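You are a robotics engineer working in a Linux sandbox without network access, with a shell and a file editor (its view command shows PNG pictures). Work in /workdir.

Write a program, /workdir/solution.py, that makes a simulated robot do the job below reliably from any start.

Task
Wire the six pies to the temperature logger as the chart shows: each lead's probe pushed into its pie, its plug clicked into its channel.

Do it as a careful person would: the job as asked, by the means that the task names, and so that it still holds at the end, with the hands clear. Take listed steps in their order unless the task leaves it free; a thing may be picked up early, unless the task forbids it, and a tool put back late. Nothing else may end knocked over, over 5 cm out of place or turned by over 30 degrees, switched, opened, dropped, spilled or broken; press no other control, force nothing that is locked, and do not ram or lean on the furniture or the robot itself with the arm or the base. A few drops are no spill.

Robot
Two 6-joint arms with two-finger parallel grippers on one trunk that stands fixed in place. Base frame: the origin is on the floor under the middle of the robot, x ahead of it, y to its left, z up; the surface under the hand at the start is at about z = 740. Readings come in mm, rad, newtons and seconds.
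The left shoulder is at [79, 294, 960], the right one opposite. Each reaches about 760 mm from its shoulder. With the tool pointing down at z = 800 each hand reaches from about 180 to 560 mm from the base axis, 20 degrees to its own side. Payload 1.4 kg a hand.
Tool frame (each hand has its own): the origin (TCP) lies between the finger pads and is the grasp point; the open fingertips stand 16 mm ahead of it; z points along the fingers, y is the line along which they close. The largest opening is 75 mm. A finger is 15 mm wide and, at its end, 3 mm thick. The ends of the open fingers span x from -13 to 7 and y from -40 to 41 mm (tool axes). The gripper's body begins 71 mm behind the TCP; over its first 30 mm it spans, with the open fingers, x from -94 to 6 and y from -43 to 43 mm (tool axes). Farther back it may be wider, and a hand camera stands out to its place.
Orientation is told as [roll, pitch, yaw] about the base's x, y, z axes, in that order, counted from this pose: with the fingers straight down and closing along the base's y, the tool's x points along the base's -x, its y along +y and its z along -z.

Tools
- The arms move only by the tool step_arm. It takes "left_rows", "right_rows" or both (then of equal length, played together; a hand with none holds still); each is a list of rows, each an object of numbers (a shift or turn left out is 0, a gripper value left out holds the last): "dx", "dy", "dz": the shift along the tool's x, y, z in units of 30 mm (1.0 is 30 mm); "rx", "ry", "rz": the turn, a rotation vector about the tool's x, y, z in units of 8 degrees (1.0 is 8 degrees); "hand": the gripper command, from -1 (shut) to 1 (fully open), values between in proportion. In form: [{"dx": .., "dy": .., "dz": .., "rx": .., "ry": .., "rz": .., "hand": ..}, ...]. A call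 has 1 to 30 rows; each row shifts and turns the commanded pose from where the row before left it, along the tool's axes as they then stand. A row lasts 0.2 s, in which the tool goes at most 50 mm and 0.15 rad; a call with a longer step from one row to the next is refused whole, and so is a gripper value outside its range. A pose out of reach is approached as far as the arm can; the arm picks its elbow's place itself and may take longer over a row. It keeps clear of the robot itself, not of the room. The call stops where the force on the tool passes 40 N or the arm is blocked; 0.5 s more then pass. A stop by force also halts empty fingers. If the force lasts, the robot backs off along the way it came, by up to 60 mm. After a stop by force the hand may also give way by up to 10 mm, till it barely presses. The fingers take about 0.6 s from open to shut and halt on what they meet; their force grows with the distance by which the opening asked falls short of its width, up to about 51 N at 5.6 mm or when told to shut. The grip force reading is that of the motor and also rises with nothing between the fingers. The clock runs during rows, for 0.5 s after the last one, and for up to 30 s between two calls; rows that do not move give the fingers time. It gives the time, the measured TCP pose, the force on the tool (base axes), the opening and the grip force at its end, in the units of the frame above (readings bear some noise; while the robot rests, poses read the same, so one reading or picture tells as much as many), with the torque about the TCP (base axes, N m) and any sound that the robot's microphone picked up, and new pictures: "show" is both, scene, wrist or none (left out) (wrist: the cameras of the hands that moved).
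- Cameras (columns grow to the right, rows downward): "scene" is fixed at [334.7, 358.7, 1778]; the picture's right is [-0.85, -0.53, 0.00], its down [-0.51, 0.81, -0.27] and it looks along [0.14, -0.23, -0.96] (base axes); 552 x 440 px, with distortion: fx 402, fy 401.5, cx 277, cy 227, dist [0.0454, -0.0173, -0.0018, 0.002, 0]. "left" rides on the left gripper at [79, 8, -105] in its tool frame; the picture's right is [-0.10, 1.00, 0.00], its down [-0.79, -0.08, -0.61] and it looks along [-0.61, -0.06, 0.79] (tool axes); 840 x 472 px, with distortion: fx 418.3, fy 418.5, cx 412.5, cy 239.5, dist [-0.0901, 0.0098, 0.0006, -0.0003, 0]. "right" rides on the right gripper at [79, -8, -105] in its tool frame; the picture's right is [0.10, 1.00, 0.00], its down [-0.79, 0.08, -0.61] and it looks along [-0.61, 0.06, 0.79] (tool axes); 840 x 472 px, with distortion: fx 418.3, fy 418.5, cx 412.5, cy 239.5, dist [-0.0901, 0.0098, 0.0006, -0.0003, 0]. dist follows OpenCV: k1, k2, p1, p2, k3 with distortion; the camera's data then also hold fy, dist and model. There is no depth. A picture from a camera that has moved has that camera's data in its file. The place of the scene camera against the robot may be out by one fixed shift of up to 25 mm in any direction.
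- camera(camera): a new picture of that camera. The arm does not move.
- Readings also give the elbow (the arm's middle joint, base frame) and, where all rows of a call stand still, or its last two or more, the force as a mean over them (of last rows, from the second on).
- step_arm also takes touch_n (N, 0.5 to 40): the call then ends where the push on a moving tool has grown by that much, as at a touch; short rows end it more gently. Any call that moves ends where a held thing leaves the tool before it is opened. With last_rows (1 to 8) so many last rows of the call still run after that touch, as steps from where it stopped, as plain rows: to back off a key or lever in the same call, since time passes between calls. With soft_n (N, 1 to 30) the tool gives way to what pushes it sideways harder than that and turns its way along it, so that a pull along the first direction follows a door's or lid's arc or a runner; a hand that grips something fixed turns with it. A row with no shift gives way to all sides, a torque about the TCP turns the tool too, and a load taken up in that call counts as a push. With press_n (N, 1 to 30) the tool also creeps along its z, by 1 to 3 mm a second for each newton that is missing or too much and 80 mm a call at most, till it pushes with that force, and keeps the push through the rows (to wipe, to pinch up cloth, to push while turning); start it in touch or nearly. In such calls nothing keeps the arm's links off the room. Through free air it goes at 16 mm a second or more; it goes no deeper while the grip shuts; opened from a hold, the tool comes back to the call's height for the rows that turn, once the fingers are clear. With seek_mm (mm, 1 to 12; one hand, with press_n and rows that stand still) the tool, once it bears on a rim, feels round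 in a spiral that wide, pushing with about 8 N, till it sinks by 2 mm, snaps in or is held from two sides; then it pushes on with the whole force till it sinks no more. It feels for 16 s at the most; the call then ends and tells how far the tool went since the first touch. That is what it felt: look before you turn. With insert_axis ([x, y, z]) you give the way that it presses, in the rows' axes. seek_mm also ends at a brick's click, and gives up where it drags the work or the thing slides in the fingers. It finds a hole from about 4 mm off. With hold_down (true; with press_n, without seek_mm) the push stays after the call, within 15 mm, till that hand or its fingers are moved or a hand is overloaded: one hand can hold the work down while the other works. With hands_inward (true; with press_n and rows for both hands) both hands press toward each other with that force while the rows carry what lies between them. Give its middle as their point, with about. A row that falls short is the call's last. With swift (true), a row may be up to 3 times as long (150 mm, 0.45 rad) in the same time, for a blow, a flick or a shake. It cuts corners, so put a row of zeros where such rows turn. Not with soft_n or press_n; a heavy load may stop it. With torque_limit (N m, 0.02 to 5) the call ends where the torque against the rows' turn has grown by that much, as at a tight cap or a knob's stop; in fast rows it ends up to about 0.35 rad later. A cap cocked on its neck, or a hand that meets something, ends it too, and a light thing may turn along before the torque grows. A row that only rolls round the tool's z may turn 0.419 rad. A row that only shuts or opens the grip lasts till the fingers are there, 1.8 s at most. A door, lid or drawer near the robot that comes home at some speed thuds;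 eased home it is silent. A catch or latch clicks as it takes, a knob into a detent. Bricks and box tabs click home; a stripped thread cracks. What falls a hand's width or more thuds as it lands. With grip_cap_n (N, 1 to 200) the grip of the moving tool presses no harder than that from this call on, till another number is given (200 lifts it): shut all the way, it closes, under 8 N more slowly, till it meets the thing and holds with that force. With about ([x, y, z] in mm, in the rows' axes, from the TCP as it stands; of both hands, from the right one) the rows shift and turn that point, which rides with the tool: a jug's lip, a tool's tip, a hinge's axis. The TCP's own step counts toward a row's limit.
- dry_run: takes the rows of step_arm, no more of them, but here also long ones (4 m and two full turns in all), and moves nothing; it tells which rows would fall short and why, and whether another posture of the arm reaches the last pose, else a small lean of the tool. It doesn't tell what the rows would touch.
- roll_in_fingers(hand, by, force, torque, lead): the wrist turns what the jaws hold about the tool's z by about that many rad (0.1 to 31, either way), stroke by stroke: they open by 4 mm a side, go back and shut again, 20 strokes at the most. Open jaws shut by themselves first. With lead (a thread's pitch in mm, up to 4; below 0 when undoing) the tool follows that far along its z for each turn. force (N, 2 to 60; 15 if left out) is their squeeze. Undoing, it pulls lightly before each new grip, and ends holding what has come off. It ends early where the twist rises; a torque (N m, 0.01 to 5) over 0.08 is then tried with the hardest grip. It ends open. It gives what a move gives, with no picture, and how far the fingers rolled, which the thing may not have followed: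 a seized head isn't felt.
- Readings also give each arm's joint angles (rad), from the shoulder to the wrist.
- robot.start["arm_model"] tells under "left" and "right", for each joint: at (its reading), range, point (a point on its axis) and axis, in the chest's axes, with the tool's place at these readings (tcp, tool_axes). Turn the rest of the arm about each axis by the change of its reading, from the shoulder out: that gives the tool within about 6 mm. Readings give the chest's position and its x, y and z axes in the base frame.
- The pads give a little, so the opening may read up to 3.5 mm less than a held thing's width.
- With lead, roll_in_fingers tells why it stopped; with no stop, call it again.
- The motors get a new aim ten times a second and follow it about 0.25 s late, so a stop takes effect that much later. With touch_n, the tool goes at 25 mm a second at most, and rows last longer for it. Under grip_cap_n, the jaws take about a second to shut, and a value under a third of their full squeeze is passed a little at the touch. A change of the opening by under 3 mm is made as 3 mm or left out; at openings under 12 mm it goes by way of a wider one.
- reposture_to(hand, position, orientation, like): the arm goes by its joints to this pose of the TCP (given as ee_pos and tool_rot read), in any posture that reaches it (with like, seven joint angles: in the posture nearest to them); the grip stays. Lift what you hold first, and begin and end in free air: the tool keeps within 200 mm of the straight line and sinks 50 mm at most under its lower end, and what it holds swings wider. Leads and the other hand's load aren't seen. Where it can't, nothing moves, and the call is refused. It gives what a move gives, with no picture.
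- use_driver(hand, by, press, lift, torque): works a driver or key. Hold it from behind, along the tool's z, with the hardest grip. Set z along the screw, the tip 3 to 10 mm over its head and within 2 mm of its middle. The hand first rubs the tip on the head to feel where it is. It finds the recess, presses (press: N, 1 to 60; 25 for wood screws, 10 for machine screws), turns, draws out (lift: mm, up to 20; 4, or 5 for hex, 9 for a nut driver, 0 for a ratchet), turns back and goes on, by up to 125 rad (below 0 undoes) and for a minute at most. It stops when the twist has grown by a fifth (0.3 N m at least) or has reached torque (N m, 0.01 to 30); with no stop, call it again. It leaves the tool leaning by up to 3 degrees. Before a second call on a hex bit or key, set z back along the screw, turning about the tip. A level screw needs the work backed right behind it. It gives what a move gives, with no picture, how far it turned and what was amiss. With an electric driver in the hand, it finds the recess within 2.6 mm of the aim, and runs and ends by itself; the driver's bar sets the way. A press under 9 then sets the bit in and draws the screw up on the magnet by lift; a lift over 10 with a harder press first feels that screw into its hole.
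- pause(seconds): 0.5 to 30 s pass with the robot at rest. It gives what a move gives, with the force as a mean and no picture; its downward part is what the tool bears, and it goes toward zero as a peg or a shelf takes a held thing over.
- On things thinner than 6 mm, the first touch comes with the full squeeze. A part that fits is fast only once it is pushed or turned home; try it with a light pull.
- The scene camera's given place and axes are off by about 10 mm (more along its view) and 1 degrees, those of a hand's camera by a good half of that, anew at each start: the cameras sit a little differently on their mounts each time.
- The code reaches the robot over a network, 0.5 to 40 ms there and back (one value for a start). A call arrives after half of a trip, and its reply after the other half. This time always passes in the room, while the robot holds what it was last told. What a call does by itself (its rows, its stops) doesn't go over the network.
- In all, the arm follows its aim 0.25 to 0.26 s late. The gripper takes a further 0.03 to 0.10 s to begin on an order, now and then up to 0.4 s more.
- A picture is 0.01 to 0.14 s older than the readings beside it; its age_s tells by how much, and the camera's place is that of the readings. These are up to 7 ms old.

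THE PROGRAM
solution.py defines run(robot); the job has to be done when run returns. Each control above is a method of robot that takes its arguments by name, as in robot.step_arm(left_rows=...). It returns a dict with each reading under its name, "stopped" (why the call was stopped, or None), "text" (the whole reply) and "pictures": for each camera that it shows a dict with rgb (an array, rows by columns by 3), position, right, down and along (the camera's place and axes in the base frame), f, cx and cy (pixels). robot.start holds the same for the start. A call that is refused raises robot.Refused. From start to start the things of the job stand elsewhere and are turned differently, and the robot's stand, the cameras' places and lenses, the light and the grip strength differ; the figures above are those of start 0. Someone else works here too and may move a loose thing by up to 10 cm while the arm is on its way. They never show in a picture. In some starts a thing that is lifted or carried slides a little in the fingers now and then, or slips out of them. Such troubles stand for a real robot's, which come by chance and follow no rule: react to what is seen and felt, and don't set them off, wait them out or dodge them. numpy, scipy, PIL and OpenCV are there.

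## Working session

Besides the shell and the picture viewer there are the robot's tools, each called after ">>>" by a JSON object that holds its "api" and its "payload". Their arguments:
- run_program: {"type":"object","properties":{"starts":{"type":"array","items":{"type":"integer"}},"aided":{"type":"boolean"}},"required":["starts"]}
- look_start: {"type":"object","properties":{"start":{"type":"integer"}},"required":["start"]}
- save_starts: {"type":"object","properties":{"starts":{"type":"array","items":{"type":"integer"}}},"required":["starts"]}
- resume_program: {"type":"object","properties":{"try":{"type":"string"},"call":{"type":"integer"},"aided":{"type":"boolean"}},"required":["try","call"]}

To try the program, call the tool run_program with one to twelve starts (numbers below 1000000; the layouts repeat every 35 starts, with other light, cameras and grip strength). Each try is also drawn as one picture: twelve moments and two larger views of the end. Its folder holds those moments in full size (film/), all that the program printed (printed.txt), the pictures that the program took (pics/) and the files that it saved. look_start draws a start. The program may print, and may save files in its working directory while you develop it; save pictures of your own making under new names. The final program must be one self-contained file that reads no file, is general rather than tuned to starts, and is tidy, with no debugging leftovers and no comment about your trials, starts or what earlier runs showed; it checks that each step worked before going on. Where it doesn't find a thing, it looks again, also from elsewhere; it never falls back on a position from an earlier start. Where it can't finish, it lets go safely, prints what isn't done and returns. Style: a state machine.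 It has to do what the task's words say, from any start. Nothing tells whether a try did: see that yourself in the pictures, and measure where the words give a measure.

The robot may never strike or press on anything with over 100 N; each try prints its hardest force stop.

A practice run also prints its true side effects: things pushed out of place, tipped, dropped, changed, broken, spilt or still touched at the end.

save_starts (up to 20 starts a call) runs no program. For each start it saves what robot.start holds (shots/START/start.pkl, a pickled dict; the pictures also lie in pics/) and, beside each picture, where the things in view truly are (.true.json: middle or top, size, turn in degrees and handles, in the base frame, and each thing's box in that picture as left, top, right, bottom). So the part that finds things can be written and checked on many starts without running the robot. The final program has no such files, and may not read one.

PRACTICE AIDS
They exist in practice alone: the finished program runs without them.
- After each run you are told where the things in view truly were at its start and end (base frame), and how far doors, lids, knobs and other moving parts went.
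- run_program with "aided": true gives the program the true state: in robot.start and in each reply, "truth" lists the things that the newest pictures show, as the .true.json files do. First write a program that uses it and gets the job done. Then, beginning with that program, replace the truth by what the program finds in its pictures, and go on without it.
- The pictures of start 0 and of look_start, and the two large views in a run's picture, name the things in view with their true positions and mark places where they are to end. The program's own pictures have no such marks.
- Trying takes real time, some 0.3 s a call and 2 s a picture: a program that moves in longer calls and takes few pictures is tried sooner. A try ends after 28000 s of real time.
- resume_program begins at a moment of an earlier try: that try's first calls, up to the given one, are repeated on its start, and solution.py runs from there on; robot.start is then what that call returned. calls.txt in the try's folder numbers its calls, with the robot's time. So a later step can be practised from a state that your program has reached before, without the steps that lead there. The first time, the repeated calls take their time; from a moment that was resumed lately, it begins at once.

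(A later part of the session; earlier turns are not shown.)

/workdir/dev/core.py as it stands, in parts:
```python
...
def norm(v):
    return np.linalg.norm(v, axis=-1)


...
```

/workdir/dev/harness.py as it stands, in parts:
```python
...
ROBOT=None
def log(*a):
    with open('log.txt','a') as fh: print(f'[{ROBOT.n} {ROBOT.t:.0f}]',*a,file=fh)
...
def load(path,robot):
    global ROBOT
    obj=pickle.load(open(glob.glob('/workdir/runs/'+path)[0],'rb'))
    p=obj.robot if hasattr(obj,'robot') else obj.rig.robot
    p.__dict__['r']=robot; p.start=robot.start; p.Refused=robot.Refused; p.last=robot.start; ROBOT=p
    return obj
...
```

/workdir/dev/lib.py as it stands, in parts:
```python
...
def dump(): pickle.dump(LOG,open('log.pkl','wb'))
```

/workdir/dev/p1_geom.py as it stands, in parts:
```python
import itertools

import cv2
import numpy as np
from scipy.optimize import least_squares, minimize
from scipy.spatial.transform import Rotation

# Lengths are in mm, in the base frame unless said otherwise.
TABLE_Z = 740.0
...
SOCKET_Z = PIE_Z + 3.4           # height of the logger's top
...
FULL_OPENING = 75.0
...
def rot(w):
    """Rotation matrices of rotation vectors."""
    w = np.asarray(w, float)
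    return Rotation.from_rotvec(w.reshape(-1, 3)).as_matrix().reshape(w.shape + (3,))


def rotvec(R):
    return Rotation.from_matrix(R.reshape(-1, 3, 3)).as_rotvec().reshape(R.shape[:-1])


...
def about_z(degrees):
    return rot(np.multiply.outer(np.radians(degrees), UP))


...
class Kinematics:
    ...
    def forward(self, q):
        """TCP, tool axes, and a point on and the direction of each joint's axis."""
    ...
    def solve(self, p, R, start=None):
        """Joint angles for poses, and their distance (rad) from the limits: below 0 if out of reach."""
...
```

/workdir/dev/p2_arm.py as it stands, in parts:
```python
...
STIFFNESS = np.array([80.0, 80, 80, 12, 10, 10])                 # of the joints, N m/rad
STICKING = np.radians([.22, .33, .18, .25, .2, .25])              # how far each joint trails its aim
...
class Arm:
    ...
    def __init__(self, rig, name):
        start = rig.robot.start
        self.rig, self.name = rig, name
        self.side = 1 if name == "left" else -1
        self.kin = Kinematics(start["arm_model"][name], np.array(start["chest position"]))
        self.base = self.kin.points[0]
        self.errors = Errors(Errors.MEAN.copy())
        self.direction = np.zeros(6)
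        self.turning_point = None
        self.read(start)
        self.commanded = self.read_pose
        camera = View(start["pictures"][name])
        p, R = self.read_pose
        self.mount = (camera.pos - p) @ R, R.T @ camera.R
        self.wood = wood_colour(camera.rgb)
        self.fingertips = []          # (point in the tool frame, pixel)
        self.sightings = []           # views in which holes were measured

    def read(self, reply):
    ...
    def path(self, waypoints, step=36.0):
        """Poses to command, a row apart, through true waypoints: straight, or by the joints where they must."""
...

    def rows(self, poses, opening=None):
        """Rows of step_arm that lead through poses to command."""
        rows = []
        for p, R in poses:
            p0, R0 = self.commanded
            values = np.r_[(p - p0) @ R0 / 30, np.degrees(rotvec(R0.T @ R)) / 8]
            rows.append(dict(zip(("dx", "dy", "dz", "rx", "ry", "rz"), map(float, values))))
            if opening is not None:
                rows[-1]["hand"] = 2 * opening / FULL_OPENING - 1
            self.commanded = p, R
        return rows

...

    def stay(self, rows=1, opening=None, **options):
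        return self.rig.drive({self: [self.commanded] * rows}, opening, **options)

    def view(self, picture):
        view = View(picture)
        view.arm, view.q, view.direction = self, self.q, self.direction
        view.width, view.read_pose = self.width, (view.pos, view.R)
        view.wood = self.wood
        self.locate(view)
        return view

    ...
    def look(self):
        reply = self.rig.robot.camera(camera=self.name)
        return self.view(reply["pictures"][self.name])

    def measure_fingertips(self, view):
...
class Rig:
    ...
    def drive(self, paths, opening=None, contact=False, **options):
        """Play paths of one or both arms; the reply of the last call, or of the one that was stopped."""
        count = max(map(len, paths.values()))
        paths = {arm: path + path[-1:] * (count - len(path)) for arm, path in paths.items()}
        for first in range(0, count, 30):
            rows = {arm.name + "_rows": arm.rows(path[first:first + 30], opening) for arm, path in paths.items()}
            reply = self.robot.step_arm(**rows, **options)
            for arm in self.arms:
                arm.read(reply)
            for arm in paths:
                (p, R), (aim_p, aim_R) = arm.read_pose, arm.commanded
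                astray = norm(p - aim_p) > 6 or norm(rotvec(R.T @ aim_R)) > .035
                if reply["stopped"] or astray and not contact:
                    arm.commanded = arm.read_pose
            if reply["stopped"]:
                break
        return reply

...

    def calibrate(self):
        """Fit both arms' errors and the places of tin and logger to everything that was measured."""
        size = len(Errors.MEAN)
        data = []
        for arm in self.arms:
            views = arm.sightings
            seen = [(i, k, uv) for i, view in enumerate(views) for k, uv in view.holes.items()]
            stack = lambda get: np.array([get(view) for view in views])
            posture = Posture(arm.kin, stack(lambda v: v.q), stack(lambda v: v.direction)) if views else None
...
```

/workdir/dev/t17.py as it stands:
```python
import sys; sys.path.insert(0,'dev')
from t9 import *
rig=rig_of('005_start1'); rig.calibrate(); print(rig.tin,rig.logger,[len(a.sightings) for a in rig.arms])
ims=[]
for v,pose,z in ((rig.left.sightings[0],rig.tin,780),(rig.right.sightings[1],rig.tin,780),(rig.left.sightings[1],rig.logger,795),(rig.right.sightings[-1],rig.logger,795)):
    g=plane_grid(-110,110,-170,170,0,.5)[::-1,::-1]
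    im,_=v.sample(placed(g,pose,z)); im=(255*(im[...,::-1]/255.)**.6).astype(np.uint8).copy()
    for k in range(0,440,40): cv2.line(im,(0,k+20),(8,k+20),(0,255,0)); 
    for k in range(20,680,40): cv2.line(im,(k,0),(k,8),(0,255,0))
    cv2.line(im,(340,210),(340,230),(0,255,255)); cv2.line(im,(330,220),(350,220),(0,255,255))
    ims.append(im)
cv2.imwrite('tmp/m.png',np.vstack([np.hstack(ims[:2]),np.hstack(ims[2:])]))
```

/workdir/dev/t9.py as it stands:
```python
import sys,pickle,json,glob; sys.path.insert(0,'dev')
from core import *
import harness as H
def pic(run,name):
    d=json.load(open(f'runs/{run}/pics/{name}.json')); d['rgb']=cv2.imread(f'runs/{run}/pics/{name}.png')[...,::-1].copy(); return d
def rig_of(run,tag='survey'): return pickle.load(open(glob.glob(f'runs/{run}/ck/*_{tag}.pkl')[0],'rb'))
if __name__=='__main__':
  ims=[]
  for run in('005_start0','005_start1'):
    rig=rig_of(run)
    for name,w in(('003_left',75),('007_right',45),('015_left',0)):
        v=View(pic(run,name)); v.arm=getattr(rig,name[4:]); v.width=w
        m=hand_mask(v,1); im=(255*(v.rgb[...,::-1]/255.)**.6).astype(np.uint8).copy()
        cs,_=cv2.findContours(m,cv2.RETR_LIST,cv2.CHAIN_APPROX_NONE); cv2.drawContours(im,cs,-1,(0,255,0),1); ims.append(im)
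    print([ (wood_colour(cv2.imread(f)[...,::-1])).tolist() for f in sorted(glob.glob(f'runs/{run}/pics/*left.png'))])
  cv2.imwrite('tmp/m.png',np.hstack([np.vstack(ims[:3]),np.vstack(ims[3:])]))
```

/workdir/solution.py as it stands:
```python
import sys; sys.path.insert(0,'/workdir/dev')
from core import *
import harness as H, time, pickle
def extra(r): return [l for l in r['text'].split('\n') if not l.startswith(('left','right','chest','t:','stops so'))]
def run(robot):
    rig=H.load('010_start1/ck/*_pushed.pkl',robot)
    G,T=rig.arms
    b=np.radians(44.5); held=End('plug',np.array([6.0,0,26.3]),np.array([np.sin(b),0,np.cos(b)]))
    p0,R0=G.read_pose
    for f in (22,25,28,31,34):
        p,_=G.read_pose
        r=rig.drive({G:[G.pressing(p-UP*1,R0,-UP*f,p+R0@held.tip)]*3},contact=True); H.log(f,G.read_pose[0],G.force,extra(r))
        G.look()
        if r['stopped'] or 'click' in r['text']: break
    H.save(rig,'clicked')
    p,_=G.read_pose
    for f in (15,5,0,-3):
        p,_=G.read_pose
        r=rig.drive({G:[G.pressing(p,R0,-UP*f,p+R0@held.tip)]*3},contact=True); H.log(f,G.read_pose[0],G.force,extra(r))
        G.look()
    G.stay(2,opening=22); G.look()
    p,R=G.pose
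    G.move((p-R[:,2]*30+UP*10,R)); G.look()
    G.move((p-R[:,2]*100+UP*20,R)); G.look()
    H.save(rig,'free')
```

View /workdir/tmp/m.png

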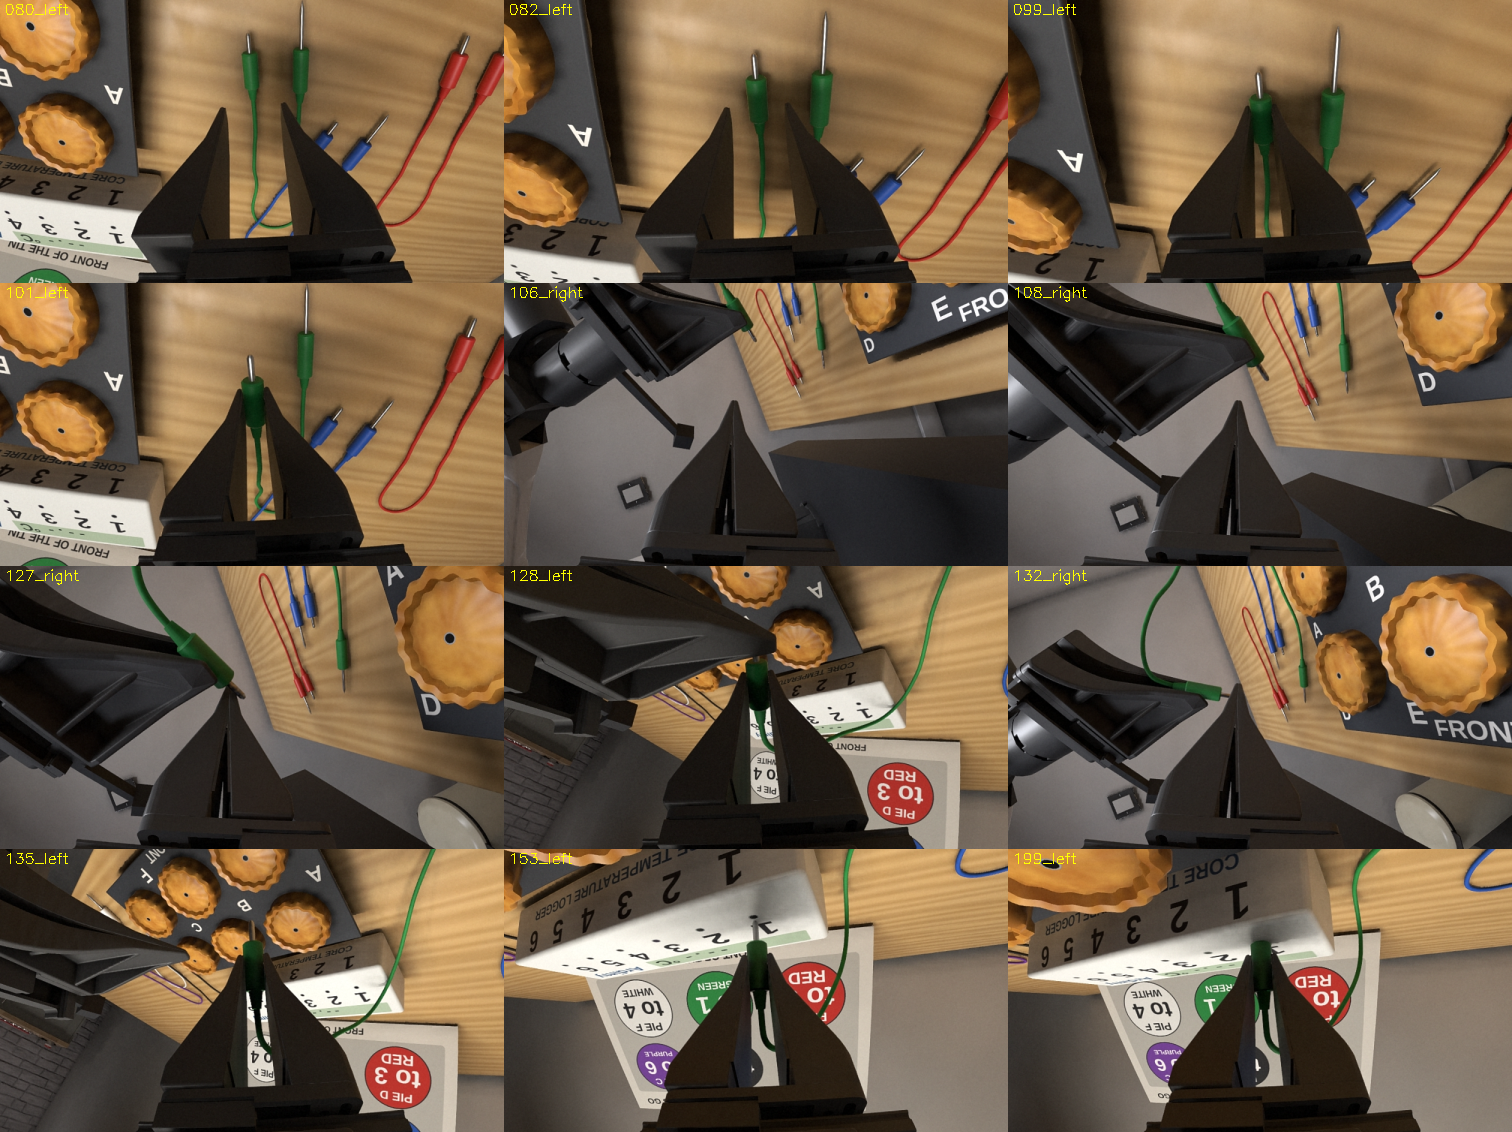

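View /workdir/tmp/n.png

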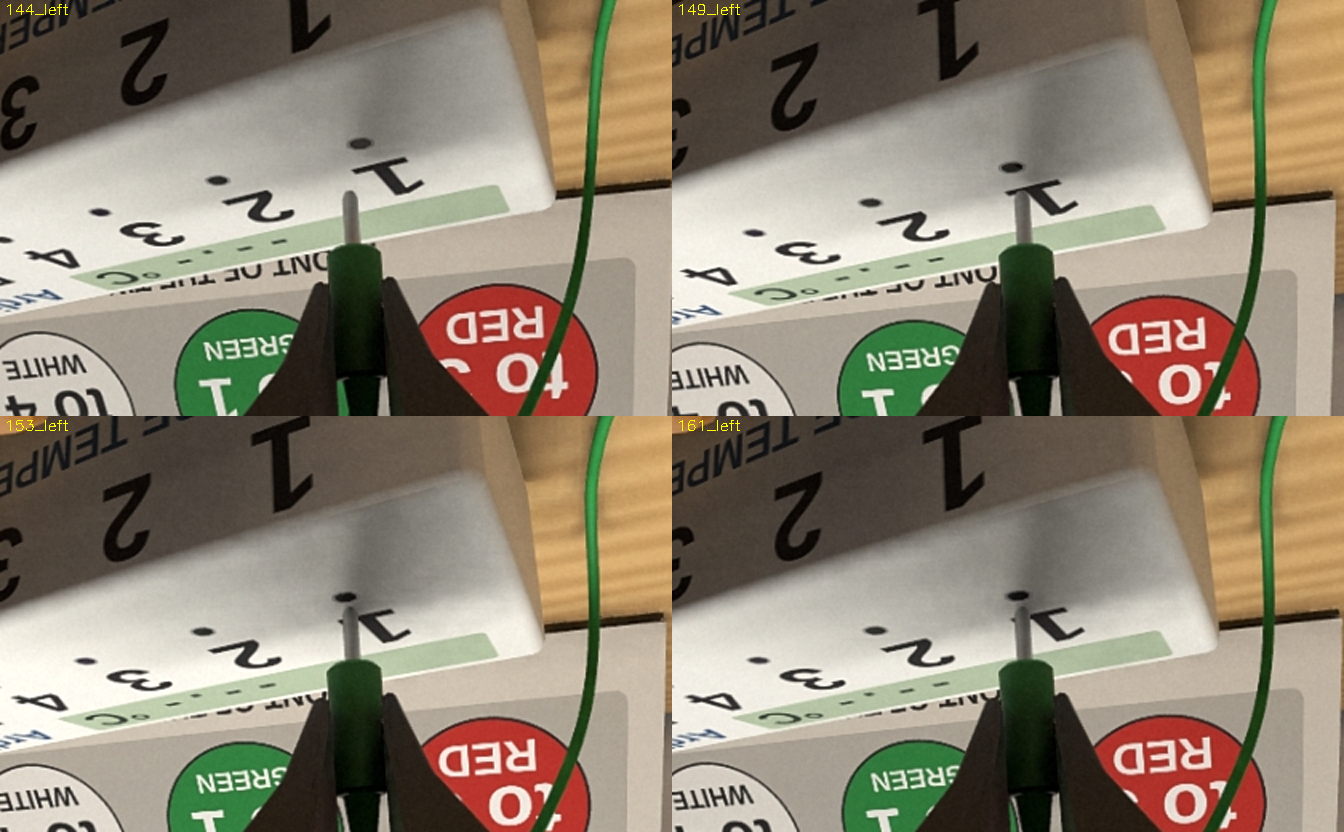

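```bash
cd /workdir; cat >> dev/t9.py <<'E'
def with_rgb(run,v):
    best=min(glob.glob(f'runs/{run}/pics/*_{v.arm.name}.json'),key=lambda f:norm(np.array(json.load(open(f))['position'])-v.read_pose[0]))
    v.rgb=cv2.imread(best[:-4]+'png')[...,::-1].copy(); return v
E
sed -i 's/im,_=v.sample/im,_=with_rgb("005_start1",v).sample/' dev/t17.py; python3 dev/t17.py
```

```text
[318.2  69.2  -1.3] [461.4  84.4   1.6] [10, 10]
```

View /workdir/tmp/m.png

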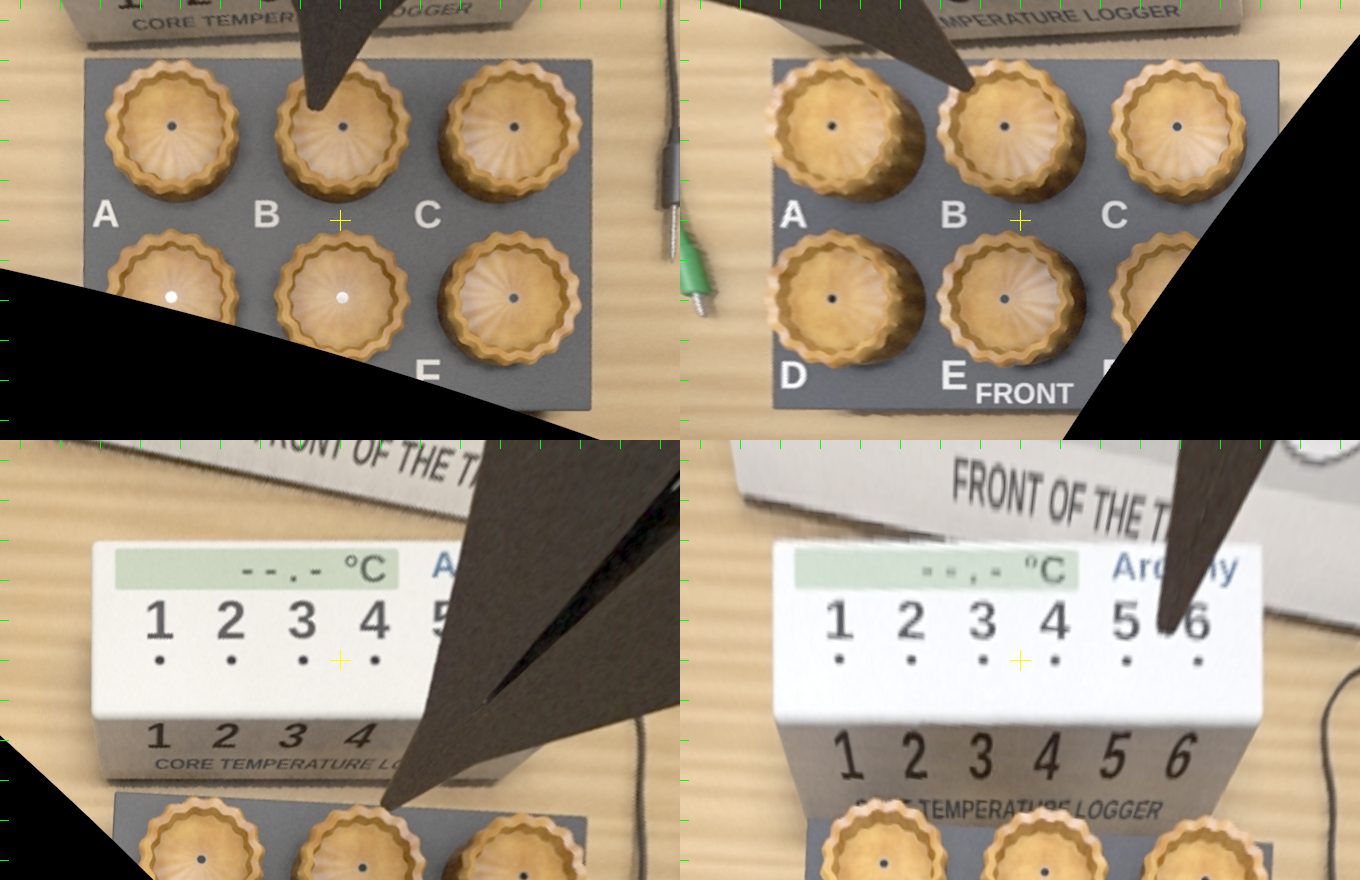

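```bash
cd /workdir
python3 - <<'E'
import re
s=open('dev/p1_geom.py').read()
s=s.replace("from scipy.optimize import least_squares, minimize\n","from scipy.optimize import least_squares\n")
s=s.replace("from scipy.spatial.transform import Rotation\n","from scipy.spatial.transform import Rotation\nimport harness as H  # dev\n")
s=s.replace("import itertools\n","import copy\nimport itertools\n")
open('dev/p1_geom.py','w').write(s)

s=open('dev/p2_arm.py').read()
a=s.index("    def rows(self, poses"); b=s.index("    def stay(self")
s=s[:a]+'''    def in_short_steps(self, poses):
        """The poses to command, with more between them where a row would be too long."""
        steps = []
        for (p0, R0), (p1, R1) in zip([self.commanded] + poses, poses):
            swing = rotvec(R0.T @ R1)
            n = int(max(norm(p1 - p0) / 46, norm(swing) / .14)) + 1
            steps += [(p0 + k / n * (p1 - p0), R0 @ rot(k / n * swing)) for k in range(1, n + 1)]
        return steps

    def rows(self, poses, opening=None):
        """Rows of step_arm that lead through poses to command."""
        rows = []
        for p, R in poses:
            p0, R0 = self.commanded
            values = np.r_[(p - p0) @ R0 / 30, np.degrees(rotvec(R0.T @ R)) / 8]
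            rows.append(dict(zip(("dx", "dy", "dz", "rx", "ry", "rz"), map(float, values))))
            if opening is not None:
                rows[-1]["hand"] = 2 * opening / FULL_OPENING - 1
            self.commanded = p, R
        return rows

    def move(self, *waypoints, step=36.0, opening=None, **options):
        return self.rig.drive({self: self.path(waypoints, step)}, opening, **options)

    def joints_for(self, pose):
        return self.kin.solve(*pose, self.q)[0]

    def nudge(self, p, R, free=True):
        """A short move to a true pose that allows for the joints' friction, and in free air learns it."""
        now_p, now_R = self.pose
        q = self.joints_for(self.read_pose)
        goal = self.joints_for((self.read_pose[0] + p - now_p, R @ now_R.T @ self.read_pose[1]))
        ways = np.array([goal - q < -.0005, goal - q > .0005])
        lag = np.where(ways.any(0), np.sum(ways * self.lag, 0), self.lag.mean(0))
        shares = np.r_[np.linspace(0, 1, 2 + int(norm(p - now_p) / 8)), 1]
        aims = [q + share * (goal - q) + (1 if share else .7) * lag for share in shares]
        reply = self.rig.drive({self: [self.kin.forward(aim)[:2] for aim in aims]}, contact=True)
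        if free and not reply["stopped"]:
            trailing = aims[-1] - self.joints_for(self.read_pose)
            self.lag = self.lag + .4 * ways * np.clip(trailing - self.lag, -.003, .003)
        H.log("nudge", self.name, "asked", p - now_p, "left", p - self.pose[0], "F", self.force)  # dev
        return reply

    def settle(self, p, R, tolerance=.6, rounds=3):
        """Bring the tool close to a true pose nearby."""
        for _ in range(rounds):
            if norm(self.pose[0] - p) > tolerance:
                self.nudge(p, R)

    def pressing(self, p, R, force, point):
        """The pose to command so that the tool stays at the read pose (p, R) and pushes with a force at a point."""
        q = self.joints_for((p, R))
        _, _, points, axes = self.kin.forward(q)
        torque = np.cross(axes, (point - points) / 1000) @ force
        return self.kin.forward(q + torque / STIFFNESS)[:2]

'''+s[b:]
s=s.replace("""        self.turning_point = None
        self.read(start)""","""        self.turning_point = None
        self.lag = np.array([-STICKING, STICKING])
        self.read(start)""")
s=s.replace("""        count = max(map(len, paths.values()))
""","""        paths = {arm: arm.in_short_steps(path) for arm, path in paths.items()}
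        count = max(map(len, paths.values()))
""")
s=s.replace("""        return self.view(reply["pictures"][self.name])
""","""        view = self.view(reply["pictures"][self.name])
        H.seen(view)  # dev
        return view
""")
s=s.replace("""    def calibrate(self):""","""    def boxes(self):
        \"\"\"Pose, lowest and highest corner of the tin, its pies, the logger and the chart behind it.\"\"\"
        return [(self.tin, [-96, -128, TABLE_Z], [81, 128, 777]), (self.tin, [-74, -115, 777], [74, 115, 795]),
                (self.logger, [-30, -123, TABLE_Z], [60, 123, SOCKET_Z]), (self.logger, [85, -165, TABLE_Z], [150, 165, 950])]

    def clearance(self, points):
        \"\"\"Distance of points from the boxes; below 0 inside them.\"\"\"
        distances = []
        for pose, low, high in self.boxes():
            local = (points - [pose[0], pose[1], 0]) @ about_z(pose[2])
            outside = np.maximum(low - local, local - high)
            distances.append(norm(np.maximum(outside, 0)) + np.minimum(outside.max(-1), 0))
        return np.min(distances, 0)

    def calibrate(self):""")
open('dev/p2_arm.py','w').write(s)

s=open('dev/harness.py').read()
s+='''
def seen(view):
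    import copy
    v=copy.copy(view); del v.rgb; v.arm=view.arm.name; v.mount=view.arm.camera_mount; v.n=ROBOT.n; v.tag=TAG
    v.truth=ROBOT.last.get('truth'); v.tin,v.logger=view.arm.rig.tin,view.arm.rig.logger
    with open('views.pkl','ab') as fh: pickle.dump(v,fh)
TAG=''
def truth_end(colour,kind):
    t=ROBOT.truth.get(f'{colour} {kind}')
    return t and (t['centre'],t.get('yaw',0)+90,t.get('tilt'))
'''
open('dev/harness.py','w').write(s)
E
cat dev/build.py; sed -n 1,5p runs/005_start1/log.txt; sed -n 1,12p runs/005_start1/calls.txt
```

```text
import glob
src=''.join(open(f).read() for f in sorted(glob.glob('/workdir/dev/p[0-9]*.py')))
open('/workdir/dev/core.py','w').write(src)
[65 67] left 6 [-3.3  3.9  5.3 -0.5 -0.1 -0.5  0.2  2.  -3.3 -1.8  0.2  0.   2.8 -0.7 -3.8]
[65 67] tips [ 0.4  0.3 -0.3 -0.1 -0.2  0.2 -0.2 -0.1  0.5  0.1 -0.   0.3]
[65 67] [0, 1, 2, 4, 5] [0.4 0.1 0.2 0.8 0.4]
[65 67] [0, 1, 2, 4, 5, 6, 7, 8, 9] [0.3 0.1 0.2 0.5 0.1 0.7 0.5 0.5 0.5]
[65 67] [0, 2, 3, 4, 5] [0.5 0.3 0.2 0.4 0.4]
1 2.5 s step_arm
2 3.5 s step_arm
3 3.5 s camera
4 3.5 s camera
5 4.8 s step_arm
6 4.8 s camera
7 4.8 s camera
8 6.1 s step_arm
9 6.1 s camera
10 6.1 s camera
11 7.5 s step_arm
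12 7.5 s camera
```

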